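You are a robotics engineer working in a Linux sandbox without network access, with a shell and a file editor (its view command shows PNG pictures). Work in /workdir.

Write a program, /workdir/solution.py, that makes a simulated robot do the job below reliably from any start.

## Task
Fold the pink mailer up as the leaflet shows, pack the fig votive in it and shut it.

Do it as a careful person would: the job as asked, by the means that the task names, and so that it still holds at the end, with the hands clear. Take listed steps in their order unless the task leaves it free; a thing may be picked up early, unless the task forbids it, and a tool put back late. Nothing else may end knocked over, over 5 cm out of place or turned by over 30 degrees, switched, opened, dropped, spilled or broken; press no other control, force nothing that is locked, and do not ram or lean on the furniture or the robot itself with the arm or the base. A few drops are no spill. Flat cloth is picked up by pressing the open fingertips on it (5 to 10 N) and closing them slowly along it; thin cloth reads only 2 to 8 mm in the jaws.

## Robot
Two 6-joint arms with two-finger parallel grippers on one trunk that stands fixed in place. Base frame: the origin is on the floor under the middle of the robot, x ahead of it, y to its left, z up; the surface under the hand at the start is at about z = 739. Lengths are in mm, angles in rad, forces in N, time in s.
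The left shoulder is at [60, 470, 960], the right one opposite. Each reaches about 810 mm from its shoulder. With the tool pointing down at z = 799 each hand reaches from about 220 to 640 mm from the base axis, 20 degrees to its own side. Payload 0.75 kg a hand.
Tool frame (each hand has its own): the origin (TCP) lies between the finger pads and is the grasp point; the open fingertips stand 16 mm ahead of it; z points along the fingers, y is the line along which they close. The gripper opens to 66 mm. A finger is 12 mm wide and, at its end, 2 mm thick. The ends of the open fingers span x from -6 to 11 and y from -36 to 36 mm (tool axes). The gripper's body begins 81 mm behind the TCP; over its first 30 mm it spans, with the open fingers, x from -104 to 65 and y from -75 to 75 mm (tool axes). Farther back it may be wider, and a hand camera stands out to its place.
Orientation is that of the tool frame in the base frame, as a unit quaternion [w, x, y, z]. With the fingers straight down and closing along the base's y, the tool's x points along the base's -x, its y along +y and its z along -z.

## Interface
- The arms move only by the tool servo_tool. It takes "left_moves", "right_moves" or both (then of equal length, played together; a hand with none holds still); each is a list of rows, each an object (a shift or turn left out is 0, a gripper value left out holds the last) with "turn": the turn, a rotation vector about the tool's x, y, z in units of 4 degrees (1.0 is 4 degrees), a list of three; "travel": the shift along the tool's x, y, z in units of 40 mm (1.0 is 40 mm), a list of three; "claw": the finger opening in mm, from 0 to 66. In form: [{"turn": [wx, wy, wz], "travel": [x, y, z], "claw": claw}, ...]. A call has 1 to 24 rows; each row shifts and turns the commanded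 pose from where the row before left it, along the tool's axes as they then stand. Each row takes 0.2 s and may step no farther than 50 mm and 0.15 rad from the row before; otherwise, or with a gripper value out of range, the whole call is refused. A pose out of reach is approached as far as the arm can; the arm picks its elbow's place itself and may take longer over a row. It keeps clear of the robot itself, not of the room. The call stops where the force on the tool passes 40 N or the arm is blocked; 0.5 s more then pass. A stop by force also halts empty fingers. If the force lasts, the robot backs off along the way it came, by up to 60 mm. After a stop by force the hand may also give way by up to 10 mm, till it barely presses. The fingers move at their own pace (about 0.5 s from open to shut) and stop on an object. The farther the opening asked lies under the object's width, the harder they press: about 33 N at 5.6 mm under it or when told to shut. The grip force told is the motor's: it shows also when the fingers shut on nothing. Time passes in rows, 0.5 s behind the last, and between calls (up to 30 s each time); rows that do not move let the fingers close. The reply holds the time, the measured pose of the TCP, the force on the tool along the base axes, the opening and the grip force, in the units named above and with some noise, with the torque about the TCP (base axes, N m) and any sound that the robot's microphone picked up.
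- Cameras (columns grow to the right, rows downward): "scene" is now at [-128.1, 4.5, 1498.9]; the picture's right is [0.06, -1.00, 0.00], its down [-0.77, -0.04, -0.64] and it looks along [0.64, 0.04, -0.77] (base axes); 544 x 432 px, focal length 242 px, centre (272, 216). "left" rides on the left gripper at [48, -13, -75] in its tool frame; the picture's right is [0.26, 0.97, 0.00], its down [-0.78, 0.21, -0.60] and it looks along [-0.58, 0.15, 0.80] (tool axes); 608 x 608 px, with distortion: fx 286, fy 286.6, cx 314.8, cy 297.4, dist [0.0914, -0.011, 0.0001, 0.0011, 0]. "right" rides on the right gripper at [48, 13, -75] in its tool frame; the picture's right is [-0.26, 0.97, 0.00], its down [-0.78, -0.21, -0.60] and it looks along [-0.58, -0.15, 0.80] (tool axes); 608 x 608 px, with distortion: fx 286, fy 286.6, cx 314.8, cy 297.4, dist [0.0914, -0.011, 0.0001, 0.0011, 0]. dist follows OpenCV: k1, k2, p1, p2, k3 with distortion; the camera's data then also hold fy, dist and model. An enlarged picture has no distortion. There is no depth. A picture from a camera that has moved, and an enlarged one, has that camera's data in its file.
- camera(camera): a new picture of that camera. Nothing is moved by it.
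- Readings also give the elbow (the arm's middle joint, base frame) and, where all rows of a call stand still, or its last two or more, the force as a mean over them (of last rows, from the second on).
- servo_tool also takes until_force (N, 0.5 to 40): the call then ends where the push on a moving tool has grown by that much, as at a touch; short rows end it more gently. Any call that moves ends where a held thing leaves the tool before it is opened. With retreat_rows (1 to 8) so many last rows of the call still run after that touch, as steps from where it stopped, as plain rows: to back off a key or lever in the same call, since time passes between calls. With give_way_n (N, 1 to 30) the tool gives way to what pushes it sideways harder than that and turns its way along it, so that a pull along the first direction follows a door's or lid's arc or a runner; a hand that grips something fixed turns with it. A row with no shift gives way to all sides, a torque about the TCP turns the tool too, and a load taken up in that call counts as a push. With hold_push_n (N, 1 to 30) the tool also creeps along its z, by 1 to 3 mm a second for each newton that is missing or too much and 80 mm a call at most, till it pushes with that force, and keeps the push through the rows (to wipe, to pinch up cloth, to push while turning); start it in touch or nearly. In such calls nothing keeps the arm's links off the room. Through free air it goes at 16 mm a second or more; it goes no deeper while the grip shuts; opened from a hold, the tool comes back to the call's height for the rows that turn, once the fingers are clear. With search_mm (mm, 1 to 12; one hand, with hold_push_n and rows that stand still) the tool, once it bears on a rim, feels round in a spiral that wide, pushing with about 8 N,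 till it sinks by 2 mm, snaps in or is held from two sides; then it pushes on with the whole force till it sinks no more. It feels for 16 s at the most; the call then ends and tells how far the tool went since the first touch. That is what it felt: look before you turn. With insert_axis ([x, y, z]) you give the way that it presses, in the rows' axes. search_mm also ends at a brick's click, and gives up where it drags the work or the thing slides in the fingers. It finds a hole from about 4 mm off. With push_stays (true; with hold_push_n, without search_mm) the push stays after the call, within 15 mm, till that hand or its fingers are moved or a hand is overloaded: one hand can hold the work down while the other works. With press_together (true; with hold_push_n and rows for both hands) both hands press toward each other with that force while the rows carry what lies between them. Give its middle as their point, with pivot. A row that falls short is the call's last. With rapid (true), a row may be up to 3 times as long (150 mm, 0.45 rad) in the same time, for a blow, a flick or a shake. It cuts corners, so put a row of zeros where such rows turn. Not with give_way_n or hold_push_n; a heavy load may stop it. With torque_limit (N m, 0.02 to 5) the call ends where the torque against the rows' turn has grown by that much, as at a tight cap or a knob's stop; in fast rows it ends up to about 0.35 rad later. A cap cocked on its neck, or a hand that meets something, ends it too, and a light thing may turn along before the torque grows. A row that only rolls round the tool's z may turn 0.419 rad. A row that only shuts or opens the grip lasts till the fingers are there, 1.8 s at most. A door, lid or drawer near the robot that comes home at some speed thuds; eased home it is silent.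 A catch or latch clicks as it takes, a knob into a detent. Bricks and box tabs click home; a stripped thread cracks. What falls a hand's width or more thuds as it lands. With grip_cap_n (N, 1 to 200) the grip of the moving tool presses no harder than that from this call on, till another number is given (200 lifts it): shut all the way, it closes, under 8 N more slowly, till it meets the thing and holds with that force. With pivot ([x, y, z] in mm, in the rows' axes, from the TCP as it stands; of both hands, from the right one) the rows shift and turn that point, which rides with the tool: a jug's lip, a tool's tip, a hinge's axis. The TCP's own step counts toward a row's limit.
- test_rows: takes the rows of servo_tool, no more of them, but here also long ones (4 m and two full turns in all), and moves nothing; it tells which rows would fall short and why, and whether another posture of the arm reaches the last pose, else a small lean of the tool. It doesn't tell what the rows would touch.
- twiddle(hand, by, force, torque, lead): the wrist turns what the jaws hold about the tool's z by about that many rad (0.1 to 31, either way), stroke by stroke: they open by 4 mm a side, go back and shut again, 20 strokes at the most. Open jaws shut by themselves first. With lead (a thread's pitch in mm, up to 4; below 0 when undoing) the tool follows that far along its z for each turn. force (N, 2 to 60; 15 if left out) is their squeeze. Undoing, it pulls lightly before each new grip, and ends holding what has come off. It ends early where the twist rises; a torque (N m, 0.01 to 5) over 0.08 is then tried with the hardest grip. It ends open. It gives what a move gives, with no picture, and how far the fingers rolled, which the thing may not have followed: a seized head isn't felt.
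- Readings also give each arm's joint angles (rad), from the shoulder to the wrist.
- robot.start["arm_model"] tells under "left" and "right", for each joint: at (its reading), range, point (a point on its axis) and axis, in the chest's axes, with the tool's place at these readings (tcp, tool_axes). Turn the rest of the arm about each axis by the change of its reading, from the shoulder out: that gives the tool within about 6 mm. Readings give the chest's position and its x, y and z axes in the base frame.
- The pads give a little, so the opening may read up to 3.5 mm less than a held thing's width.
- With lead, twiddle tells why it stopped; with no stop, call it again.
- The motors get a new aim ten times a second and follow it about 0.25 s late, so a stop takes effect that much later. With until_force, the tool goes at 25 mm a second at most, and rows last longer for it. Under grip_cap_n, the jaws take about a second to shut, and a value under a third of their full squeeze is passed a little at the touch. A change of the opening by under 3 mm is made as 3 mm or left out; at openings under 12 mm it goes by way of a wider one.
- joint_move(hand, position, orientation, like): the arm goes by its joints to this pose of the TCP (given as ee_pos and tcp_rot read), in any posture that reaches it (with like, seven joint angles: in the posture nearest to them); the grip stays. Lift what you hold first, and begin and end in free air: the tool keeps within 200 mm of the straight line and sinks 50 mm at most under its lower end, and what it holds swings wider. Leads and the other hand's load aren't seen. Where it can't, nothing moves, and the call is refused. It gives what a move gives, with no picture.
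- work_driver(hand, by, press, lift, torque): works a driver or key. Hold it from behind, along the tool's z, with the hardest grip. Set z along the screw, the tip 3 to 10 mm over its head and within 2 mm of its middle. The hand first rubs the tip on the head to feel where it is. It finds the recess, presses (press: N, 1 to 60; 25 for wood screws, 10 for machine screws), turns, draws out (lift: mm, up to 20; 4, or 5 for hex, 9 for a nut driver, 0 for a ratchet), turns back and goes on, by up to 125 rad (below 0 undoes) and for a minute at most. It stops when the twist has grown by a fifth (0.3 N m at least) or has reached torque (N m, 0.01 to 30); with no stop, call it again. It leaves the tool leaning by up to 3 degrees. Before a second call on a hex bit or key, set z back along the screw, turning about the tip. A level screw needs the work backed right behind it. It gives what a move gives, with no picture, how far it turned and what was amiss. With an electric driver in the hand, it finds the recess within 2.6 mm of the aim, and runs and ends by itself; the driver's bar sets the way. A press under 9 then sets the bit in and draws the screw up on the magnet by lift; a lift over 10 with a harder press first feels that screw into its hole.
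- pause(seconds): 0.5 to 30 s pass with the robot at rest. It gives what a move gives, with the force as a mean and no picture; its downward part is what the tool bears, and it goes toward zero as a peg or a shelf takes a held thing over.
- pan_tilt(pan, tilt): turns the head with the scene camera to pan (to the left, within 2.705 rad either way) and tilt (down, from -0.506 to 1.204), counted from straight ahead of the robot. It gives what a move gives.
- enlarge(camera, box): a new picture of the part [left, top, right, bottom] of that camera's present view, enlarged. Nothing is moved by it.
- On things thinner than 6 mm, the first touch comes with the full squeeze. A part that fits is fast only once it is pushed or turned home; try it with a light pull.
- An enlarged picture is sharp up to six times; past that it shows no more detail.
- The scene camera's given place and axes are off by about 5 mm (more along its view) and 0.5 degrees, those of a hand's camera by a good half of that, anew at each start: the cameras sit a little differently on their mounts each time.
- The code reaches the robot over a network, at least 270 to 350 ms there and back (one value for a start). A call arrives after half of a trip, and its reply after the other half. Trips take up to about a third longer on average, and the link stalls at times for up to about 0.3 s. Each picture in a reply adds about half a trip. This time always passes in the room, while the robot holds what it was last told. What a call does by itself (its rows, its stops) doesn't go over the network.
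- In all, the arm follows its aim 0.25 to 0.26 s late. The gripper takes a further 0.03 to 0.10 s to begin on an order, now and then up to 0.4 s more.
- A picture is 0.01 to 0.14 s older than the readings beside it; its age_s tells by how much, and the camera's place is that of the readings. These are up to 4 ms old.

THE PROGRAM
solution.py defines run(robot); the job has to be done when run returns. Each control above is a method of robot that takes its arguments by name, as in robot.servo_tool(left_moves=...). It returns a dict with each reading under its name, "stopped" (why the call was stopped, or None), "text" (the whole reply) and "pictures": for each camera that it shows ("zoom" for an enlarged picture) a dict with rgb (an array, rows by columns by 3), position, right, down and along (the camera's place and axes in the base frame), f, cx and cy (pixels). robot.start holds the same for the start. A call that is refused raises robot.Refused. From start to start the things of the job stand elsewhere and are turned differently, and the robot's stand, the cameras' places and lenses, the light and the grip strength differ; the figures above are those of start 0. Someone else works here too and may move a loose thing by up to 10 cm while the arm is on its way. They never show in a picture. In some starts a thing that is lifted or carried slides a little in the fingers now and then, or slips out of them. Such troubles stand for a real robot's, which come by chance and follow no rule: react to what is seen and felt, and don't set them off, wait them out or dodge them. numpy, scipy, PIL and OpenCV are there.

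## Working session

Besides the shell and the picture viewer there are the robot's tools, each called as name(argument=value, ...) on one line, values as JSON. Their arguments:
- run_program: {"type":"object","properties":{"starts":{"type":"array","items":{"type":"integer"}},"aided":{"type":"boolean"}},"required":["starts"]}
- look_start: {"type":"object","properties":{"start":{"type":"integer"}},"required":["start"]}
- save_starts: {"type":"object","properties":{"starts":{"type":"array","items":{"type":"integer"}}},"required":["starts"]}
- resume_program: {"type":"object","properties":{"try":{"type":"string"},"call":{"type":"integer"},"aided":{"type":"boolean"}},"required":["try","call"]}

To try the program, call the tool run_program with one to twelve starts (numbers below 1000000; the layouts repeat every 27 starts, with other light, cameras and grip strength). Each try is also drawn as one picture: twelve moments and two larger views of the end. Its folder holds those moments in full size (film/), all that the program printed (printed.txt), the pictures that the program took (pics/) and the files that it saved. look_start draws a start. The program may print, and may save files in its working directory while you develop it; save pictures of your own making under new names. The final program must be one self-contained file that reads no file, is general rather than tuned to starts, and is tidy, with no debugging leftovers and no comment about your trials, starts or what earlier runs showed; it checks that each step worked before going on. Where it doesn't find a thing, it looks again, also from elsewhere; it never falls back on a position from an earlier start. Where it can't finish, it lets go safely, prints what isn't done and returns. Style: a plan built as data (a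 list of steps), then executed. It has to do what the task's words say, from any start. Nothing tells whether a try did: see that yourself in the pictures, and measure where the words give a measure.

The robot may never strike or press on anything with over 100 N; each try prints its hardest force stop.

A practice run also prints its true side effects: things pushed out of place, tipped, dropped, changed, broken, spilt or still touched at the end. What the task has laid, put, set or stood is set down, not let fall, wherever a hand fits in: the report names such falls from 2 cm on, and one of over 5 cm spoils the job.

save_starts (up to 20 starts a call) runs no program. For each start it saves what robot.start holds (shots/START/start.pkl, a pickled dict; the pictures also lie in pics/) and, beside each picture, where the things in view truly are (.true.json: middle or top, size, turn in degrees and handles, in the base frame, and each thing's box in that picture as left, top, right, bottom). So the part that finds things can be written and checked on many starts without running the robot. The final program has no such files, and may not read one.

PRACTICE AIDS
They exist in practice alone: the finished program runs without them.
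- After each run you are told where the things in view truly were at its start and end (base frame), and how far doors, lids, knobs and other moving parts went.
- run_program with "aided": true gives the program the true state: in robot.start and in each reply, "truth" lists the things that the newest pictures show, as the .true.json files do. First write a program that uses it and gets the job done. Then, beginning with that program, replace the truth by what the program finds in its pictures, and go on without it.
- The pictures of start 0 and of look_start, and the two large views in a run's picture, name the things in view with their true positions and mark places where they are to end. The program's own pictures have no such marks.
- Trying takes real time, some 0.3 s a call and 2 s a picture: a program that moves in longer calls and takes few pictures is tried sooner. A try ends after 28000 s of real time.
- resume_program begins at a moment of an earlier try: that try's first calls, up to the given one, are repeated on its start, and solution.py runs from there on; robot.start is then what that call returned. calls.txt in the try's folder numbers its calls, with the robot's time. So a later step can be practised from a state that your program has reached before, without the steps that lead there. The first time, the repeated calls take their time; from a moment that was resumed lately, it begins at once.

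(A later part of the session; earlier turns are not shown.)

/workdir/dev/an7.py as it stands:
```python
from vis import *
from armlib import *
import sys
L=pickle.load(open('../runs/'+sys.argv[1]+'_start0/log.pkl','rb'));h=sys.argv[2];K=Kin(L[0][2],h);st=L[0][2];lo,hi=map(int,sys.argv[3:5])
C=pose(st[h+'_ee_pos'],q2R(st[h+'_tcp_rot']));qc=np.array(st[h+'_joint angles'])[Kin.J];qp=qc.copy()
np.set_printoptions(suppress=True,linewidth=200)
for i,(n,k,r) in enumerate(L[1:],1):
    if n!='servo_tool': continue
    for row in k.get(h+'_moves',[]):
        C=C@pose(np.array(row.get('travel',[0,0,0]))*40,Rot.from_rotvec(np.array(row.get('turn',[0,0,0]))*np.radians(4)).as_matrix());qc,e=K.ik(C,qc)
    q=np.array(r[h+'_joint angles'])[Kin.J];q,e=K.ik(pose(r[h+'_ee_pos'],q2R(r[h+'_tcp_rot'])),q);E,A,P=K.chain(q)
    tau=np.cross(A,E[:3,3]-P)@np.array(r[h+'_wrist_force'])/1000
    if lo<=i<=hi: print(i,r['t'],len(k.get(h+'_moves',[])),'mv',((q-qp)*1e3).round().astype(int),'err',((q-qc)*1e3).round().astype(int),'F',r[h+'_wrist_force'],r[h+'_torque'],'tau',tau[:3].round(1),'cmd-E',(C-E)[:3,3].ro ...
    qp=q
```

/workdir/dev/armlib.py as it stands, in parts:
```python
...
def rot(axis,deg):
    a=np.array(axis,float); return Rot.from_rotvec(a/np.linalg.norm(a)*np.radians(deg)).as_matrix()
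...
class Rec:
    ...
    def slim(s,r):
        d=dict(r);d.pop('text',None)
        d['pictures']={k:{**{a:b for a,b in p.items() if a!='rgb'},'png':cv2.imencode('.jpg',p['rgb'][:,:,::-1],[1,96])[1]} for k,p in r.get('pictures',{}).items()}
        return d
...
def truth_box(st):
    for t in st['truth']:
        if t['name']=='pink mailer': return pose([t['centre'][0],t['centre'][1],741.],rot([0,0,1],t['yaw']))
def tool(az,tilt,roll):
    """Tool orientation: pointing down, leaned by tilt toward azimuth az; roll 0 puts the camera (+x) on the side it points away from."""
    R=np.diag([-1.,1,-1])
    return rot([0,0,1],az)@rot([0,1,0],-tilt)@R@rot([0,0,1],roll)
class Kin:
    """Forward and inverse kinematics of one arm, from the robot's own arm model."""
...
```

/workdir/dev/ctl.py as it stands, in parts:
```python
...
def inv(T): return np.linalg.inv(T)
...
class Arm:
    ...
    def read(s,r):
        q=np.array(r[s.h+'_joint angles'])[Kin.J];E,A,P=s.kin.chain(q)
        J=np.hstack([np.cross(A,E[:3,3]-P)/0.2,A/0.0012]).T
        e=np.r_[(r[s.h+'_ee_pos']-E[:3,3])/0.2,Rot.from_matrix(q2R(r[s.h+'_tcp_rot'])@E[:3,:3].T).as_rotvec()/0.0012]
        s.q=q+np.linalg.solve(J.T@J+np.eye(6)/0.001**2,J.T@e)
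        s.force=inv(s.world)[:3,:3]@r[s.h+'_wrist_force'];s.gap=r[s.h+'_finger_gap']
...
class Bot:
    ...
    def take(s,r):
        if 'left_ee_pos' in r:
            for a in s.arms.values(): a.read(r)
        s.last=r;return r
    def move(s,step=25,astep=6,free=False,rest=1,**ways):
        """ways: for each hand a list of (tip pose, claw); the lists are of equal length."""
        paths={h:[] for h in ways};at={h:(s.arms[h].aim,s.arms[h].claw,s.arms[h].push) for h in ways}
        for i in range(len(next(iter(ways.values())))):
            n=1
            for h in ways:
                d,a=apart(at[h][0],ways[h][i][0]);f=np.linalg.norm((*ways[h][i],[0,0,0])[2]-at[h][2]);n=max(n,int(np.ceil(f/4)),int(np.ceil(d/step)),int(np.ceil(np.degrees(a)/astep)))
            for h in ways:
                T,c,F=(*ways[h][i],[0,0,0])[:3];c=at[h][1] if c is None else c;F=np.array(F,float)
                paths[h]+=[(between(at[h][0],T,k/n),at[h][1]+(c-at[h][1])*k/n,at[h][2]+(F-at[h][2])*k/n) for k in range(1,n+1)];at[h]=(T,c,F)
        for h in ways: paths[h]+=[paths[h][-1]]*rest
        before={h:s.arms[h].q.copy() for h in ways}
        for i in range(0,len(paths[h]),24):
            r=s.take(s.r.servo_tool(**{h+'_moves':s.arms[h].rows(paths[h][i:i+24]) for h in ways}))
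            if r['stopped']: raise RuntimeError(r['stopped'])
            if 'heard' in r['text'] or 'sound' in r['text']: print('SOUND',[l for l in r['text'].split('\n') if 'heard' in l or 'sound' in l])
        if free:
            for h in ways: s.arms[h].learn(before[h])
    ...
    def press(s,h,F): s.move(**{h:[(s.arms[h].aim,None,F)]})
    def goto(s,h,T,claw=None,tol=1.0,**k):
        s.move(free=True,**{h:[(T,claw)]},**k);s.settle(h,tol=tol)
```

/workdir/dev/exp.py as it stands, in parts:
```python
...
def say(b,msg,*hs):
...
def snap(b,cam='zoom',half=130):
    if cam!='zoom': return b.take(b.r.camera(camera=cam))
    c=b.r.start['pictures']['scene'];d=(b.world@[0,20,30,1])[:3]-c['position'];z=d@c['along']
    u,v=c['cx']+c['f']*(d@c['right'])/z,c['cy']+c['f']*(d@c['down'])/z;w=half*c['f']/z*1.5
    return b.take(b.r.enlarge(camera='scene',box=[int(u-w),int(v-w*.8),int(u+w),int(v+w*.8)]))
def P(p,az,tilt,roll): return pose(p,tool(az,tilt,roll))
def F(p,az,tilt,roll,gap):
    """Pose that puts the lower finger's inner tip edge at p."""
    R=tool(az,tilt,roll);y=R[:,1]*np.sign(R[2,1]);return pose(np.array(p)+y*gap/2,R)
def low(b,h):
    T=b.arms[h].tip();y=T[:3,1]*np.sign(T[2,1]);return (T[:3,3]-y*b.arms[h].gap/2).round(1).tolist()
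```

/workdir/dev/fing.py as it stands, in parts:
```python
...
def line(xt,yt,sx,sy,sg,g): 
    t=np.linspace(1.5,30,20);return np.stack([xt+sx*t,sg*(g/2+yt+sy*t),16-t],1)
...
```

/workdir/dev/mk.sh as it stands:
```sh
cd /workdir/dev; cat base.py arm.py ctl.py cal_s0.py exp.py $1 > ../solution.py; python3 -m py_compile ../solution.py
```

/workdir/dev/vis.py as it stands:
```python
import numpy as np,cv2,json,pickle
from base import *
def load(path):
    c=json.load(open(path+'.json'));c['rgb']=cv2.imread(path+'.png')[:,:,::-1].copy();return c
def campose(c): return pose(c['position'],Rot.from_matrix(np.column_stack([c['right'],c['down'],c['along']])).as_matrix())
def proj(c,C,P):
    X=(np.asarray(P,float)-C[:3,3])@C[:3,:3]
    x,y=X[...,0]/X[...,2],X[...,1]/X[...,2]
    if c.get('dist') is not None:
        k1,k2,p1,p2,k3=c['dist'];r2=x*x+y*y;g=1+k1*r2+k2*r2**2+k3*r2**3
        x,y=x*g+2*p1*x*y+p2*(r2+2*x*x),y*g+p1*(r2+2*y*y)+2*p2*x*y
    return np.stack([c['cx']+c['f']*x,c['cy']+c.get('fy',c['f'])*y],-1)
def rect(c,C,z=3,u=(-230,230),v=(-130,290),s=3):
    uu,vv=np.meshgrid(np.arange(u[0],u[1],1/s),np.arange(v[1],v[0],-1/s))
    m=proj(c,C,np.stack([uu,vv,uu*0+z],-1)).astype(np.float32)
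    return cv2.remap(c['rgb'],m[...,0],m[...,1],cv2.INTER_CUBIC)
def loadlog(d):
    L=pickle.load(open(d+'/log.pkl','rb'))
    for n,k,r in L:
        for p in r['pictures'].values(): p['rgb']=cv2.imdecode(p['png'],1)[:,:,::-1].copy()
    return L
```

run_program(starts=[0], aided=true)

```text
start 0: the program ran to its end; ended at 72 s after 41 calls; force stops 0; side effects: vt mailer is still touched; picture: runs/017_start0/film.png
truly, at the start (base frame, mm): pink mailer middle [392.0, 53.0, 742.0], turned -45.0 degrees; fig votive middle [608.0, -151.0, 768.0], turned 139.0 degrees; pink mailer inside top [395.0, 56.0, 744.0], turned -45.0 degrees; pink mailer left back ear middle [375.0, 191.0, 743.0], turned to -0.0 degrees (shut 90.0, open 0.0); pink mailer left lid wing middle [444.0, 244.0, 743.0], turned to 0.0 degrees (shut 90.0, open 0.0); pink mailer left outer wall middle [309.0, 137.0, 742.0], turned to -0.0 degrees (shut 90.0, open 0.0); pink mailer left wall top middle [286.0, 160.0, 742.0], turned to -0.0 degrees (shut 90.0, open 0.0); pink mailer back wall middle [453.0, 114.0, 743.0], turned to 0.2 degrees (shut 90.0, open 0.0); pink mailer left inner wall middle [263.0, 183.0, 742.0], turned to -0.0 degrees (shut 90.0, open 0.0); grey silicone mat middle [482.0, 125.0, 741.0], turned -135.0 degrees; pink mailer lid middle [513.0, 174.0, 743.0], turned to 0.1 degrees (shut 90.0, open 0.0); pink mailer right front ear middle [410.0, -84.0, 742.0], turned to 0.0 degrees (shut 90.0, open 0.0); pink mailer front wall middle [332.0, -7.0, 742.0], turned to 0.0 degrees (shut 90.0, open 0.0); pink mailer left front ear middle [255.0, 71.0, 742.0], turned to 0.0 degrees (shut 90.0, open 0.0); pink mailer tuck flap middle [570.0, 231.0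, 744.0], turned to -0.0 degrees (shut 90.0, open 0.0); pink mailer right outer wall middle [476.0, -30.0, 742.0], turned to -0.0 degrees (shut 90.0, open 0.0)
truly, at the end (base frame, mm): pink mailer middle [392.0, 52.0, 742.0], turned -45.0 degrees; fig votive middle [608.0, -151.0, 768.0], turned 139.0 degrees; pink mailer inside top [395.0, 55.0, 744.0], turned -45.0 degrees; pink mailer front wall middle [331.0, -8.0, 742.0], turned to 0.1 degrees (shut 90.0, open 0.0); pink mailer right outer wall middle [476.0, -31.0, 742.0], turned to 0.1 degrees (shut 90.0, open 0.0); pink mailer back wall middle [453.0, 113.0, 743.0], turned to 0.4 degrees (shut 90.0, open 0.0); pink mailer right front ear middle [410.0, -85.0, 742.0], turned to 0.0 degrees (shut 90.0, open 0.0); pink mailer right wall top middle [499.0, -54.0, 742.0], turned to -0.0 degrees (shut 90.0, open 0.0); pink mailer right back ear middle [530.0, 35.0, 743.0], turned to 0.0 degrees (shut 90.0, open 0.0); grey silicone mat middle [481.0, 124.0, 741.0], turned -135.0 degrees; pink mailer left outer wall middle [309.0, 136.0, 742.0], turned to 0.1 degrees (shut 90.0, open 0.0); pink mailer right inner wall middle [522.0, -77.0, 742.0], turned to -0.0 degrees (shut 90.0, open 0.0); pink mailer left front ear middle [255.0, 70.0, 742.0], turned to 0.0 degrees (shut 90.0, open 0.0); pink mailer left back ear middle [374.0, 190.0, 743.0], turned to 0.0 degrees (shut 90.0, open 0.0); pink mailer left wall top middle [285.0, 159.0, 742.0], turned to -0.0 degrees (shut 90.0, open 0.0); pink mailer lid middle [513.0, 173.0, 743.0], turned to 0.0 degrees (shut 90.0, open 0.0)
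truly, parts that move: pink mailer left back ear turns from 90 (shut) to 0 (open) degrees: -0 at the start, -0 to -0 on the way, 0 at the end; pink mailer left lid wing turns from 90 (shut) to 0 (open) degrees: 0 at the start, 0 to 0 on the way, 0 at the end; pink mailer left outer wall turns from 90 (shut) to 0 (open) degrees: -0 at the start, -0 to 0.1 on the way, 0.1 at the end; pink mailer left wall top turns from 90 (shut) to 0 (open) degrees: -0 at the start, -0 to -0 on the way, -0 at the end; pink mailer back wall turns from 90 (shut) to 0 (open) degrees: 0.2 at the start, 0.2 to 0.4 on the way, 0.4 at the end; pink mailer left inner wall turns from 90 (shut) to 0 (open) degrees: -0 at the start, -0 to -0 on the way, -0 at the end; pink mailer lid turns from 90 (shut) to 0 (open) degrees: 0.1 at the start, 0 to 0.1 on the way, 0 at the end; pink mailer right front ear turns from 90 (shut) to 0 (open) degrees: 0 at the start, 0 to 0 on the way, 0 at the end
press box [0, 0, 1] 0/0 | r [31.1, -9.0, 5.0] e[1.1, 1.0, 0.5] F[-2, 10, 9]
L [-179.2, 20.6, 105.2] box [0, 0, 1] 0/0 | l [-160.3, 20.8, 117.0] e[33.6, 20.8, 107.3] F[7, 1, -8]
in [-188.0, 20.1, 100.3] box [0, 0, 1] 0/0 | l [-168.8, 20.0, 111.5] e[18.0, 20.0, 101.3] F[4, 0, -9]
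load [-186.1, 17.7, 107.5] box [0, 0, 1] 0/0 | l [-167.2, 17.6, 119.2] e[23.5, 17.6, 109.0] F[-1, -2, 3]
arc 3 [-182.9, 16.5, 115.8] box [0, 0, 1] 0/0 | l [-164.1, 16.2, 127.7] e[26.0, 16.2, 111.0] F[1, 1, 0]
arc 6 [-182.8, 14.7, 122.5] box [0, 0, 1] 0/0 | l [-164.1, 14.3, 134.5] e[25.1, 14.3, 111.4] F[1, 1, 0]
arc 10 [-182.5, 15.7, 131.4] box [0, 0, 1] 0/0 | l [-163.7, 15.5, 143.4] e[23.8, 15.5, 112.0] F[0, 0, -1]
arc 15 [-181.2, 15.8, 142.6] box [0, 0, 1] 0/0 | l [-162.5, 15.5, 154.7] e[22.1, 15.5, 113.0] F[0, 1, 0]
arc 20 [-179.9, 15.3, 152.7] box [0, 0, 1] 0/0 | l [-161.2, 15.1, 164.7] e[19.7, 15.1, 113.2] F[0, 1, -1]
arc 25 [-178.3, 14.4, 161.7] box [0, 0, 1] 0/0 | l [-159.6, 14.1, 173.7] e[16.6, 14.1, 112.7] F[0, 1, -1]
arc 30 [-175.9, 13.8, 170.4] box [0, 0, 1] 0/0 | l [-157.2, 13.5, 182.4] e[13.7, 13.5, 112.3] F[0, 0, -1]
arc 40 [-167.7, 11.2, 187.5] box [0, 0, 1] 0/0 | l [-148.9, 11.0, 199.4] e[9.1, 11.0, 113.0] F[0, -1, -1]
arc 50 [-158.7, 12.9, 200.9] box [0, 0, 1] 0/0 | l [-139.8, 12.8, 212.6] e[2.7, 12.8, 112.6] F[2, 1, -6]
free box [0, 0, 1] 0/0 | l [-156.0, 6.2, 224.1] e[-2.1, 6.2, 110.5] F[-2, 0, 3]
 wait box [1, -1, 1] 0/0
```

```bash
cd /workdir/dev; sed -i "s/d=dict(r);d.pop('text',None)/d=dict(r)/" base.py; python3 - <<'E'
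import pickle,numpy as np
from armlib import *
L=pickle.load(open('../runs/017_start0/log.pkl','rb'));K=Kin(L[0][2],'left');print(K.range.T,K.p.round(),K.a.round(2))
for i,(n,k,r) in enumerate(L[:22]):
    if 'left_moves' in k or i==0: print(i,r['left_joint angles'],r['left_ee_pos'],r['left_elbow'],r.get('stopped'),[x for x in r if 'left' not in x and 'right' not in x] if i==15 else '')
E
python3 an7.py 017 left 1 16
```

```text
[[-3.05433 -1.81514  0.03491 -3.05433 -1.8326  -3.05433]
 [ 3.05433  1.22173  3.10669  3.05433  2.19911  3.05433]] [[  60.  470.  912.]
 [  60.  470.  960.]
 [ 158.  382. 1236.]
 [ 305.  248. 1217.]
 [ 378.  181. 1208.]
 [ 377.  181. 1103.]] [[ 0.    0.   -1.  ]
 [ 0.67  0.74  0.  ]
 [ 0.67  0.74  0.  ]
 [-0.74  0.67  0.09]
 [ 0.67  0.74 -0.  ]
 [ 0.01 -0.01  1.  ]]
0 [0.738, 0.25, 0.0, 1.417, 0.002, 1.487, 0.737] [376.4, 181.9, 1008.0] [157.0, 381.0, 1236.0] None 
1 [1.018, -0.03, 0.0, 2.3, -0.168, 0.499, 1.963] [259.6, 177.6, 883.2] [87.0, 427.0, 1262.1] None 
8 [1.005, 0.22, 0.0, 2.286, -0.312, 0.279, 2.112] [274.4, 163.7, 812.5] [126.1, 365.9, 1240.0] None 
9 [0.995, 0.209, 0.0, 2.288, -0.272, 0.269, 2.066] [276.7, 162.9, 816.3] [126.1, 369.0, 1241.1] None 
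10 [1.002, 0.208, 0.0, 2.29, -0.284, 0.276, 2.079] [274.4, 163.2, 816.5] [124.9, 369.1, 1241.0] None 
11 [1.002, 0.211, 0.0, 2.292, -0.258, 0.276, 2.058] [272.2, 163.5, 814.8] [124.9, 368.0, 1241.1] None 
12 [1.044, 0.023, 0.0, 2.452, -0.321, 0.302, 2.152] [240.2, 198.0, 838.3] [92.9, 413.0, 1258.9] None 
13 [1.045, 0.03, 0.0, 2.456, -0.302, 0.297, 2.135] [237.5, 198.5, 835.2] [93.9, 410.9, 1257.9] None 
14 [1.047, 0.033, 0.0, 2.449, -0.304, 0.297, 2.143] [238.2, 196.1, 835.6] [94.7, 410.1, 1258.1] None 
15 [1.047, 0.028, 0.0, 2.452, -0.288, 0.297, 2.128] [237.0, 196.3, 836.4] [94.2, 411.1, 1258.1] None ['stopped', 't', 'chest position', 'chest axes', 'head pan, tilt', 'truth', 'pictures']
1 3.1 12 mv [ 279 -278  882 -166 -987 1223] err [ -5  18  -2   8  -6 -12] F [4.2, -6.1, -1.4] [0.19, 0.11, 0.04] tau [-0.  -0.1 -2.4] cmd-E [-1. -0.  6.]
2 4.8 0 mv [  3  -1   1 -15   0  15] err [-2 18 -1 -7 -6  3] F [3.9, -5.3, -2.4] [-0.04, 0.0, 0.02] tau [-0.1  0.3 -1.8] cmd-E [-1. -0.  5.]
3 6.1 0 mv [0 0 0 0 0 0] err [-1 17 -1 -7 -6  3] F [4.7, -4.1, -2.3] [0.02, -0.02, -0.01] tau [-0.6  0.4 -1.6] cmd-E [-1. -0.  5.]
4 7.3 0 mv [0 0 0 0 0 0] err [-1 17 -1 -7 -6  4] F [2.8, -4.4, -2.4] [-0.07, 0.0, 0.01] tau [ 0.1  0.4 -1.2] cmd-E [-1. -0.  5.]
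5 8.7 0 mv [0 0 0 0 0 0] err [-1 17 -1 -7 -5  4] F [2.8, -4.0, -2.3] [-0.03, 0.03, 0.03] tau [-0.   0.4 -1.1] cmd-E [-1. -0.  5.]
6 9.9 0 mv [ 0 -1  2  0 -2  0] err [-1 15  1 -7 -8  4] F [3.7, -2.9, -3.8] [0.0, -0.03, 0.01] tau [-0.5  1.  -0.5] cmd-E [-1. -1.  5.]
7 11.1 0 mv [0 0 0 0 0 0] err [-1 15  1 -7 -7  4] F [2.0, -3.7, -2.0] [-0.03, 0.02, 0.03] tau [ 0.2  0.4 -1. ] cmd-E [-1. -1.  5.]
8 12.7 4 mv [ -14  253  -17 -135 -219  139] err [  6 -12   9 -41   2  44] F [-2.9, 3.9, 2.2] [0.2, 0.08, 0.06] tau [ 0.1 -0.1  1.5] cmd-E [ 1. -2. -2.]
9 13.9 2 mv [-11 -11   2  37 -10 -45] err [  0  22  -4 -11  -3   7] F [3.3, -5.5, -3.6] [0.22, 0.09, -0.01] tau [ 0.2  0.4 -1.8] cmd-E [ 0. -1.  7.]
10 15.1 2 mv [ 7 -3  1 -9  9  9] err [ -2  19  -4 -24  -5  16] F [3.6, -2.7, -5.2] [-0.18, -0.06, -0.02] tau [-0.5  1.3 -0.5] cmd-E [-2. -1.  6.]
11 16.3 2 mv [  0   3   2  32  -1 -27] err [ -3 -14  -1  -9  -6   5] F [-0.7, -0.3, 3.4] [-0.01, -0.03, -0.03] tau [ 0.3 -1.2 -0.8] cmd-E [-3.  3. -6.]
12 17.9 4 mv [  42 -187  160  -68   27  100] err [ -5  11  -5 -24  -1  17] F [3.8, -4.8, -4.6] [-0.23, -0.04, -0.06] tau [-0.2  0.8 -1.4] cmd-E [-3. -1.  2.]
13 19.2 2 mv [  2   6   5  16  -8 -14] err [ -5 -19  -1 -21  -2  17] F [0.6, -0.3, 3.2] [0.24, 0.0, 0.04] tau [-0.1 -1.1 -1.1] cmd-E [-4.  2. -7.]
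14 20.4 2 mv [ 3  5 -8 -4  2 10] err [ -2 -14   6 -31   0  28] F [0.1, 1.4, 2.8] [0.14, 0.09, 0.05] tau [-0.3 -0.8 -0.2] cmd-E [-2. -1. -4.]
15 21.6 2 mv [ -1  -5   3  22  -1 -21] err [  4  15  -5 -17  -1  20] F [2.5, -6.0, -4.2] [-0.03, -0.03, -0.07] tau [ 0.4  0.6 -1.6] cmd-E [0. 1. 3.]
16 23.2 0 mv [ 0 -1  1  0  0  0] err [  4  14  -3 -17  -1  20] F [3.0, -4.7, -4.7] [-0.04, -0.01, -0.05] tau [ 0.   0.8 -1.1] cmd-E [0. 0. 3.]
```

```bash
cd /workdir/dev; python3 an7.py 017 left 19 24; python3 - <<'E'
import pickle,numpy as np
L=pickle.load(open('../runs/017_start0/log.pkl','rb'))
for i,(n,k,r) in enumerate(L[19:25],19):
    if 'left_moves' in k: print(i,r['left_joint angles'],r['left_ee_pos'],r['left_elbow'])
E
cd ..; python3 -c "
import cv2,glob
f=sorted(glob.glob('runs/017_start0/film/*'));print(f)"
```

```text
19 26.8 0 mv [0 0 0 0 0 0] err [  1  11  -1 -13  -2  14] F [1.6, -3.9, -5.6] [-0.17, -0.04, -0.03] tau [ 0.3  1.3 -0.3] cmd-E [-0. -1.  3.]
20 28.7 0 mv [-1 -1  0  1  1 -2] err [  0  11  -1 -12  -1  12] F [1.2, -3.7, -4.0] [-0.12, -0.08, -0.07] tau [ 0.3  0.8 -0.6] cmd-E [-0. -1.  3.]
21 30.5 0 mv [ 0 -1  0  1  0 -1] err [  0  10  -1 -11  -1  11] F [1.3, -4.0, -5.7] [-0.07, -0.06, -0.04] tau [ 0.4  1.3 -0.3] cmd-E [-0. -1.  3.]
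22 31.9 4 mv [ -10  171  -16 -253 -138  250] err [   7  -97   21  204   62 -203] F [-2.7, 3.3, 3.1] [0.22, 0.0, 0.04] tau [ 0.1 -0.3  1.2] cmd-E [  2.  -4. -24.]
23 32.9 2 mv [ 0  1 -1  1  0 -1] err [  11 -187   35  445  130 -439] F [-3.0, 3.4, 3.6] [0.22, 0.0, 0.03] tau [ 0.2 -0.5  1.2] cmd-E [ -5.  -7. -48.]
24 33.9 2 mv [ 0  0 -1  3  1 -3] err [  15 -277   48  692  198 -682] F [-1.8, 3.8, 3.3] [0.21, 0.02, 0.01] tau [-0.2 -0.4  1.2] cmd-E [-18.  -5. -75.]
22 [1.033, 0.194, 0.0, 2.44, -0.529, 0.157, 2.363] [244.8, 191.1, 795.0] [120.1, 370.3, 1243.1]
23 [1.033, 0.194, 0.0, 2.44, -0.529, 0.157, 2.363] [244.9, 190.8, 795.0] [120.1, 370.3, 1243.1]
24 [1.033, 0.195, 0.0, 2.438, -0.529, 0.157, 2.363] [245.1, 190.6, 795.1] [120.1, 370.3, 1243.1]
['runs/017_start0/film/00_0s.png', 'runs/017_start0/film/01_6s.png', 'runs/017_start0/film/02_11s.png', 'runs/017_start0/film/03_22s.png', 'runs/017_start0/film/04_27s.png', 'runs/017_start0/film/05_32s.png', 'runs/017_start0/film/06_39s.png', 'runs/017_start0/film/07_44s.png', 'runs/017_start0/film/08_50s.png', 'runs/017_start0/film/09_61s.png', 'runs/017_start0/film/10_72s.png', 'runs/017_start0/film/11_72s.png']
```

```bash
cd /workdir/dev; cat > e8.py <<'E'
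def go(b):
    g=45;Rf=lambda u,z,v=0:F([u,v,z],180,20,90,g)
    H=lambda z,u=-40,v=0:P([u,v,z],-10,20,0)
    b.move(right=[(Rf(200,150),g)],left=[(H(120),0)],free=True)
    b.goto('left',H(60,-80,20));b.goto('left',H(80));b.goto('right',Rf(170,60,-30));b.goto('right',Rf(200,80))
    b.goto('left',H(15))
    b.move(left=[(H(4.5),0)],step=3);b.press('left',[0,0,-14]);say(b,'press','left')
    b.goto('right',Rf(215,10));b.move(right=[(Rf(215,2),g)],step=2);say(b,'R %s'%low(b,'right'),'right')
    b.move(right=[(Rf(204,2.8),g)],step=2);say(b,'in %s'%low(b,'right'),'right');snap(b,'right')
    def arc(a,N,T,r=123.5):
        c,s=np.cos(np.radians(a)),np.sin(np.radians(a));return (Rf(88.3+r*c,2.5+r*s),g,[-N*c-T*s,0,-N*s+T*c])
    b.move(right=[arc(0,3,0)]);say(b,'load %s'%low(b,'right'),'right')
    for a in [3,6,10,15,20,25,30,40,50]:
        b.move(right=[arc(a,3,.5,123.5-a/8)],step=3);say(b,'arc %d %s'%(a,low(b,'right')),'right')
    snap(b,'right')
    b.move(right=[arc(50,0,0,135)],step=3);say(b,'free','right')
    b.take(b.r.pause(seconds=10));say(b,' wait')
E
python3 - <<'E'
s=open('ctl.py').read()
s=s.replace("            if r['stopped']: raise RuntimeError(r['stopped'])\n","            if r['stopped']: raise RuntimeError(r['stopped'])\n            if 'short' in r['text'] or 'reach' in r['text']: raise RuntimeError(r['text'][:400])\n")
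open('ctl.py','w').write(s)
E
sh mk.sh e8.py; python3 dry.py | uniq | tail -5
```

```text
ERR right hand cannot reach [169. -17. 169.] (6.7)
dry ok 0 calls 0 s
```

```bash
cd /workdir/dev; python3 - <<'E'
s=open('exp.py').read()
s=s.replace('''def F(p,az,tilt,roll,gap):
    """Pose that puts the lower finger's inner tip edge at p."""
    R=tool(az,tilt,roll);''','''def F(p,az,tilt,roll,gap,lean=np.eye(3)):
    """Pose that puts the lower finger's inner tip edge at p."""
    R=lean@tool(az,tilt,roll);''')
open('exp.py','w').write(s)
s=open('e8.py').read()
s=s.replace("F([u,v,z],180,20,90,g)","F([u,v,z+1.2],180,20,90,g,rot([1,0,0],15))").replace("Rf(200,150)","Rf(200,120,-40)").replace("v=0:F","v=-8:F")
open('e8.py','w').write(s)
E
sh mk.sh e8.py; python3 dry.py | uniq | tail -5
```

```text
dry ok 39 calls 30 s
```

run_program(starts=[0], aided=true)

```text
start 0: the program ran to its end; ended at 69 s after 39 calls; force stops 0; side effects: vt mailer is still touched; picture: runs/018_start0/film.png
truly, at the start (base frame, mm): pink mailer middle [392.0, 53.0, 742.0], turned -45.0 degrees; fig votive middle [608.0, -151.0, 768.0], turned 139.0 degrees; pink mailer inside top [395.0, 56.0, 744.0], turned -45.0 degrees; pink mailer left back ear middle [375.0, 191.0, 743.0], turned to -0.0 degrees (shut 90.0, open 0.0); pink mailer left lid wing middle [444.0, 244.0, 743.0], turned to 0.0 degrees (shut 90.0, open 0.0); pink mailer left outer wall middle [309.0, 137.0, 742.0], turned to -0.0 degrees (shut 90.0, open 0.0); pink mailer left wall top middle [286.0, 160.0, 742.0], turned to -0.0 degrees (shut 90.0, open 0.0); pink mailer back wall middle [453.0, 114.0, 743.0], turned to 0.2 degrees (shut 90.0, open 0.0); pink mailer left inner wall middle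 [263.0, 183.0, 742.0], turned to -0.0 degrees (shut 90.0, open 0.0); grey silicone mat middle [482.0, 125.0, 741.0], turned -135.0 degrees; pink mailer lid middle [513.0, 174.0, 743.0], turned to 0.1 degrees (shut 90.0, open 0.0); pink mailer right front ear middle [410.0, -84.0, 742.0], turned to 0.0 degrees (shut 90.0, open 0.0); pink mailer front wall middle [332.0, -7.0, 742.0], turned to 0.0 degrees (shut 90.0, open 0.0); pink mailer left front ear middle [255.0, 71.0, 742.0], turned to 0.0 degrees (shut 90.0, open 0.0); pink mailer tuck flap middle [570.0, 231.0, 744.0], turned to -0.0 degrees (shut 90.0, open 0.0); pink mailer right outer wall middle [476.0, -30.0, 742.0], turned to -0.0 degrees (shut 90.0, open 0.0)
truly, at the end (base frame, mm): pink mailer middle [392.0, 53.0, 742.0], turned -45.0 degrees; fig votive middle [608.0, -151.0, 768.0], turned 139.0 degrees; pink mailer inside top [395.0, 56.0, 744.0], turned -45.0 degrees; pink mailer left outer wall middle [309.0, 137.0, 742.0], turned to 0.1 degrees (shut 90.0, open 0.0); pink mailer front wall middle [332.0, -7.0, 742.0], turned to 0.1 degrees (shut 90.0, open 0.0); pink mailer back wall middle [453.0, 114.0, 743.0], turned to 0.4 degrees (shut 90.0, open 0.0); pink mailer left front ear middle [255.0, 71.0, 742.0], turned to 0.0 degrees (shut 90.0, open 0.0); pink mailer left wall top middle [286.0, 160.0, 742.0], turned to -0.0 degrees (shut 90.0, open 0.0); pink mailer left back ear middle [375.0, 191.0, 743.0], turned to 0.0 degrees (shut 90.0, open 0.0); grey silicone mat middle [481.0, 125.0, 741.0], turned -135.0 degrees; pink mailer right wall top middle [499.0, -53.0, 742.0], turned to -0.0 degrees (shut 90.0, open 0.0); pink mailer right inner wall middle [522.0, -76.0, 742.0], turned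 to 0.0 degrees (shut 90.0, open 0.0); pink mailer right outer wall middle [476.0, -30.0, 742.0], turned to 0.1 degrees (shut 90.0, open 0.0); pink mailer left inner wall middle [263.0, 183.0, 742.0], turned to -0.0 degrees (shut 90.0, open 0.0); pink mailer right front ear middle [410.0, -84.0, 742.0], turned to 0.0 degrees (shut 90.0, open 0.0); pink mailer right back ear middle [530.0, 35.0, 743.0], turned to -0.0 degrees (shut 90.0, open 0.0)
truly, parts that move: pink mailer left back ear turns from 90 (shut) to 0 (open) degrees: -0 at the start, -0 to -0 on the way, 0 at the end; pink mailer left lid wing turns from 90 (shut) to 0 (open) degrees: 0 at the start, 0 to 0 on the way, 0 at the end; pink mailer left outer wall turns from 90 (shut) to 0 (open) degrees: -0 at the start, -0 to 0.1 on the way, 0.1 at the end; pink mailer left wall top turns from 90 (shut) to 0 (open) degrees: -0 at the start, -0 to -0 on the way, -0 at the end; pink mailer back wall turns from 90 (shut) to 0 (open) degrees: 0.2 at the start, 0.2 to 0.4 on the way, 0.4 at the end; pink mailer left inner wall turns from 90 (shut) to 0 (open) degrees: -0 at the start, -0 to -0 on the way, -0 at the end; pink mailer lid turns from 90 (shut) to 0 (open) degrees: 0.1 at the start, 0.1 to 0.1 on the way, 0.1 at the end; pink mailer right front ear turns from 90 (shut) to 0 (open) degrees: 0 at the start, 0 to 0 on the way, 0 at the end
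press box [0, 0, 1] 0/0 | l [-39.8, -2.9, 4.6] e[0.2, -2.9, 0.1] F[8, -2, 6]
R [214.3, -7.3, 5.4] box [0, 0, 1] 0/0 | r [193.1, -9.3, 12.8] e[-0.8, 0.7, 2.2] F[0, 2, -2]
in [210.0, -8.3, 2.6] box [0, 0, 1] 0/0 | r [188.7, -10.2, 9.9] e[5.8, -0.2, -1.5] F[5, 7, 1]
load [181.4, -3.8, 6.6] box [0, 0, 1] 0/0 | r [160.6, -6.2, 15.0] e[-30.0, 3.8, 3.8] F[-3, -6, -3]
arc 3 [180.0, -5.7, 9.9] box [0, 0, 1] 0/0 | r [159.2, -8.1, 18.3] e[-30.9, 1.9, 0.8] F[2, 3, 0]
arc 6 [177.0, -5.4, 16.2] box [0, 0, 1] 0/0 | r [156.2, -7.8, 24.7] e[-33.0, 2.2, 0.7] F[1, 4, 1]
arc 10 [175.8, -6.1, 24.2] box [0, 0, 1] 0/0 | r [155.0, -8.5, 32.7] e[-32.5, 1.5, 0.3] F[3, 6, 1]
arc 15 [172.9, -7.0, 32.3] box [0, 0, 1] 0/0 | r [152.1, -9.4, 40.8] e[-32.5, 0.6, -1.8] F[1, -1, 1]
arc 20 [170.3, -6.5, 43.7] box [0, 0, 1] 0/0 | r [149.5, -9.0, 52.2] e[-31.4, 1.0, -0.3] F[2, 7, 1]
arc 25 [166.6, -8.2, 51.6] box [0, 0, 1] 0/0 | r [145.8, -10.6, 60.0] e[-30.5, -0.6, -2.0] F[2, 4, 1]
arc 30 [162.2, -8.6, 60.7] box [0, 0, 1] 0/0 | r [141.5, -11.1, 69.0] e[-29.4, -1.1, -2.0] F[2, 4, 2]
arc 40 [153.1, -9.6, 76.0] box [0, 0, 1] 0/0 | r [132.3, -12.1, 84.2] e[-25.7, -2.1, -3.1] F[1, 7, 2]
arc 50 [140.6, -10.1, 88.2] box [0, 0, 1] 0/0 | r [119.6, -12.5, 96.2] e[-22.9, -2.5, -4.7] F[2, 6, 1]
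free box [0, 0, 1] 0/0 | r [154.5, -11.9, 109.9] e[0.6, -1.9, -4.6] F[0, -1, -3]
 wait box [0, 0, 1] 0/0
```

```bash
cd /workdir/dev; ls ../runs/018_start0/pics/*.png; python3 - <<'E'
import cv2,glob,numpy as np
f=sorted(glob.glob('../runs/018_start0/pics/0*_right.png'))[1];a=cv2.imread(f)
cv2.imwrite('../pics/a.png',np.hstack([a,cv2.resize(a[150:350,150:450],None,fx=3.04,fy=3.04,interpolation=cv2.INTER_CUBIC)]))
E
```

```text
../runs/018_start0/pics/000_left.png
../runs/018_start0/pics/000_right.png
../runs/018_start0/pics/000_scene.png
../runs/018_start0/pics/032_right.png
../runs/018_start0/pics/046_right.png
```

View /workdir/pics/a.png

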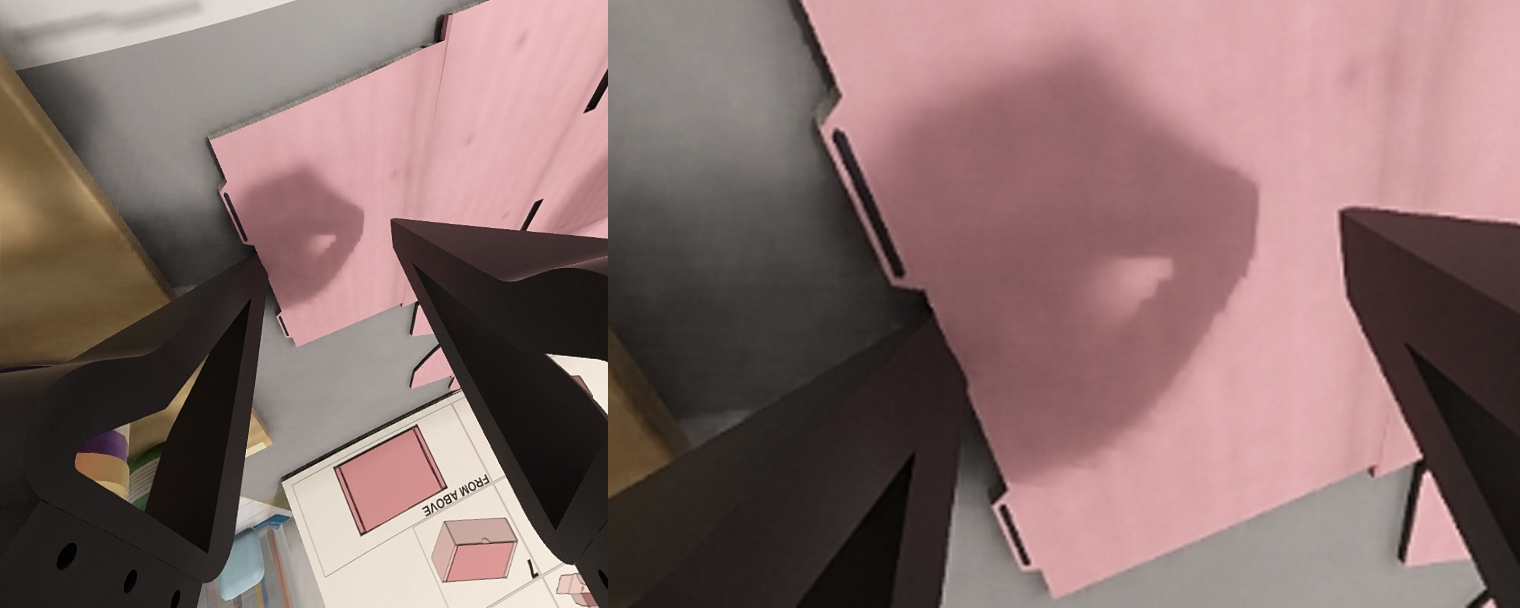

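```bash
cd /workdir/dev; cat >> exp.py <<'E'
def ang(b,name):
    for t in b.last.get('truth') or []:
        if t['name']=='pink mailer '+name: return t.get('now')
E
cat > e8.py <<'E'
def go(b):
    g=45;Rf=lambda u,z,v=-3:F([u,v,z+1.2],180,20,90,g,rot([1,0,0],15))
    H=lambda z,u=-40,v=0:P([u,v,z],-10,20,0)
    b.move(right=[(Rf(200,120,-40),g)],left=[(H(120),0)],free=True)
    b.goto('left',H(60,-80,20));b.goto('left',H(80));b.goto('right',Rf(170,60,-30));b.goto('right',Rf(200,80))
    b.goto('left',H(15))
    b.move(left=[(H(4.5),0)],step=3);b.press('left',[0,0,-16]);say(b,'press','left')
    def arc(a,N,T,r=122,z=1.5):
        c,s=np.cos(np.radians(a)),np.sin(np.radians(a));return (Rf(88.3+r*c,z+r*s),g,[-N*c-T*s,0,-N*s+T*c])
    b.goto('right',Rf(214,10));b.move(right=[(Rf(214,1.5),g)],step=2);say(b,'R %s'%low(b,'right'),'right')
    b.move(right=[arc(0,1.5,-1)],step=2);say(b,'in %s'%low(b,'right'),'right');snap(b,'right')
    b.move(right=[arc(0,4,-2)]);say(b,'load %s'%low(b,'right'),'right')
    for a in [2,4,7,10,15,20,25,30,40,50]:
        b.move(right=[arc(a,4,0,122-a/8)],step=3);say(b,'arc %d %s'%(a,low(b,'right')))
    snap(b,'right')
    b.move(right=[arc(50,0,0,135)],step=3);say(b,'free','right')
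    b.take(b.r.pause(seconds=10));say(b,' wait')
E
sh mk.sh e8.py; python3 dry.py | uniq | tail -5
```

```text
dry ok 40 calls 30 s
```

run_program(starts=[0], aided=true)

```text
start 0: the program ran to its end; ended at 72 s after 42 calls; force stops 0; side effects: vt mailer is still touched; picture: runs/019_start0/film.png
truly, at the start (base frame, mm): pink mailer middle [392.0, 53.0, 742.0], turned -45.0 degrees; fig votive middle [608.0, -151.0, 768.0], turned 139.0 degrees; pink mailer inside top [395.0, 56.0, 744.0], turned -45.0 degrees; pink mailer left back ear middle [375.0, 191.0, 743.0], turned to -0.0 degrees (shut 90.0, open 0.0); pink mailer left lid wing middle [444.0, 244.0, 743.0], turned to 0.0 degrees (shut 90.0, open 0.0); pink mailer left outer wall middle [309.0, 137.0, 742.0], turned to -0.0 degrees (shut 90.0, open 0.0); pink mailer left wall top middle [286.0, 160.0, 742.0], turned to -0.0 degrees (shut 90.0, open 0.0); pink mailer back wall middle [453.0, 114.0, 743.0], turned to 0.2 degrees (shut 90.0, open 0.0); pink mailer left inner wall middle [263.0, 183.0, 742.0], turned to -0.0 degrees (shut 90.0, open 0.0); grey silicone mat middle [482.0, 125.0, 741.0], turned -135.0 degrees; pink mailer lid middle [513.0, 174.0, 743.0], turned to 0.1 degrees (shut 90.0, open 0.0); pink mailer right front ear middle [410.0, -84.0, 742.0], turned to 0.0 degrees (shut 90.0, open 0.0); pink mailer front wall middle [332.0, -7.0, 742.0], turned to 0.0 degrees (shut 90.0, open 0.0); pink mailer left front ear middle [255.0, 71.0, 742.0], turned to 0.0 degrees (shut 90.0, open 0.0); pink mailer tuck flap middle [570.0, 231.0, 744.0], turned to -0.0 degrees (shut 90.0, open 0.0); pink mailer right outer wall middle [476.0, -30.0, 742.0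], turned to -0.0 degrees (shut 90.0, open 0.0)
truly, at the end (base frame, mm): pink mailer middle [392.0, 54.0, 742.0], turned -45.0 degrees; fig votive middle [608.0, -151.0, 768.0], turned 139.0 degrees; pink mailer inside top [395.0, 57.0, 744.0], turned -45.0 degrees; pink mailer left outer wall middle [308.0, 137.0, 742.0], turned to 0.1 degrees (shut 90.0, open 0.0); pink mailer back wall middle [453.0, 115.0, 743.0], turned to 0.4 degrees (shut 90.0, open 0.0); pink mailer front wall middle [331.0, -7.0, 742.0], turned to 0.1 degrees (shut 90.0, open 0.0); pink mailer left back ear middle [374.0, 192.0, 743.0], turned to 0.0 degrees (shut 90.0, open 0.0); pink mailer left wall top middle [285.0, 161.0, 742.0], turned to -0.0 degrees (shut 90.0, open 0.0); pink mailer left front ear middle [254.0, 72.0, 742.0], turned to 0.0 degrees (shut 90.0, open 0.0); grey silicone mat middle [481.0, 125.0, 741.0], turned -135.0 degrees; pink mailer right wall top middle [498.0, -53.0, 742.0], turned to -0.1 degrees (shut 90.0, open 0.0); pink mailer right inner wall middle [521.0, -76.0, 742.0], turned to -0.0 degrees (shut 90.0, open 0.0); pink mailer right outer wall middle [475.0, -29.0, 742.0], turned to 0.1 degrees (shut 90.0, open 0.0); pink mailer left inner wall middle [262.0, 183.0, 742.0], turned to -0.0 degrees (shut 90.0, open 0.0); pink mailer right front ear middle [410.0, -84.0, 742.0], turned to 0.0 degrees (shut 90.0, open 0.0); pink mailer right back ear middle [529.0, 36.0, 743.0], turned to 0.0 degrees (shut 90.0, open 0.0)
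truly, parts that move: pink mailer left back ear turns from 90 (shut) to 0 (open) degrees: -0 at the start, -0 to -0 on the way, 0 at the end; pink mailer left lid wing turns from 90 (shut) to 0 (open) degrees: 0 at the start, 0 to 0 on the way, 0 at the end; pink mailer left outer wall turns from 90 (shut) to 0 (open) degrees: -0 at the start, -0 to 0.1 on the way, 0.1 at the end; pink mailer left wall top turns from 90 (shut) to 0 (open) degrees: -0 at the start, -0 to -0 on the way, -0 at the end; pink mailer back wall turns from 90 (shut) to 0 (open) degrees: 0.2 at the start, 0.2 to 0.4 on the way, 0.4 at the end; pink mailer left inner wall turns from 90 (shut) to 0 (open) degrees: -0 at the start, -0 to -0 on the way, -0 at the end; pink mailer lid turns from 90 (shut) to 0 (open) degrees: 0.1 at the start, 0.1 to 0.1 on the way, 0.1 at the end; pink mailer right front ear turns from 90 (shut) to 0 (open) degrees: 0 at the start, 0 to 0 on the way, 0 at the end
press box [0, 0, 1] 0/0 | l [-41.1, 0.0, 4.6] e[-1.1, 0.0, 0.1] F[7, -1, 12]
R [214.4, -0.0, 4.7] box [-1, 1, 1] 0/0 | r [193.1, -2.0, 12.1] e[0.3, 3.0, 2.0] F[0, 0, -3]
in [197.5, -0.6, 5.5] box [-1, 1, 1] 0/0 | r [176.4, -3.0, 13.1] e[-12.8, 2.0, 2.9] F[3, 8, 2]
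load [168.8, 2.0, 7.0] box [-1, 1, 1] 0/0 | r [148.0, -0.9, 15.4] e[-41.2, 4.1, 5.2] F[1, 4, 2]
arc 2 [165.4, 0.4, 9.1] box [-1, 1, 1] 0/0 
arc 4 [164.8, 0.9, 14.1] box [-1, 1, 1] 0/0 
arc 7 [165.3, 0.3, 18.4] box [-1, 1, 1] 0/0 
arc 10 [163.5, -1.8, 24.6] box [-1, 1, 1] 0/0 
arc 15 [162.5, -1.5, 34.1] box [-1, 1, 1] 0/0 
arc 20 [161.1, -1.6, 43.2] box [-1, 1, 1] 0/0 
arc 25 [157.4, -1.0, 53.6] box [-1, 1, 1] 0/0 
arc 30 [153.7, -1.9, 60.0] box [-1, 1, 1] 0/0 
arc 40 [146.7, -3.0, 74.3] box [-1, 1, 1] 0/0 
arc 50 [136.7, -4.3, 86.8] box [-1, 1, 1] 0/0 
free box [-1, 1, 1] 0/0 | r [153.5, -5.1, 114.0] e[-0.4, -0.1, 0.4] F[-1, -1, -3]
 wait box [-1, 1, 1] 0/0
```

```bash
cd /workdir/dev; python3 - <<'E'
from vis import *
import glob
ims=[]
for n in (0,):
    best=None
for n in (4,2):
    st=pickle.load(open(f'../shots/{n}/start.pkl','rb'));c=st['pictures']['scene']
    t=json.load(open(glob.glob(f'../shots/{n}/**/*scene*.true.json',recursive=True)[0]));t=t if isinstance(t,list) else t.get('things',t)
    B=truth_box({'truth':t});C=np.linalg.inv(B)@campose(c)
    im=rect(c,C,z=-2,u=(-450,450),v=(-400,450),s=.9)[:,:,::-1].copy()
    for k in range(-400,451,100):
        x=int((k+450)*.9);y=int((450-k)*.9);cv2.line(im,(x,0),(x,765),(0,255,0),1);cv2.line(im,(0,y),(810,y),(0,255,0),1);cv2.putText(im,str(k),(x+2,12),0,.4,(0,0,255));cv2.putText(im,str(k),(2,y-2),0,.4,(0,0,255))
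    ims.append(im);print(B[:2,3])
cv2.imwrite('../pics/a.png',np.hstack(ims))
E
```

```text
[392.  53.]
[322. 124.]
```

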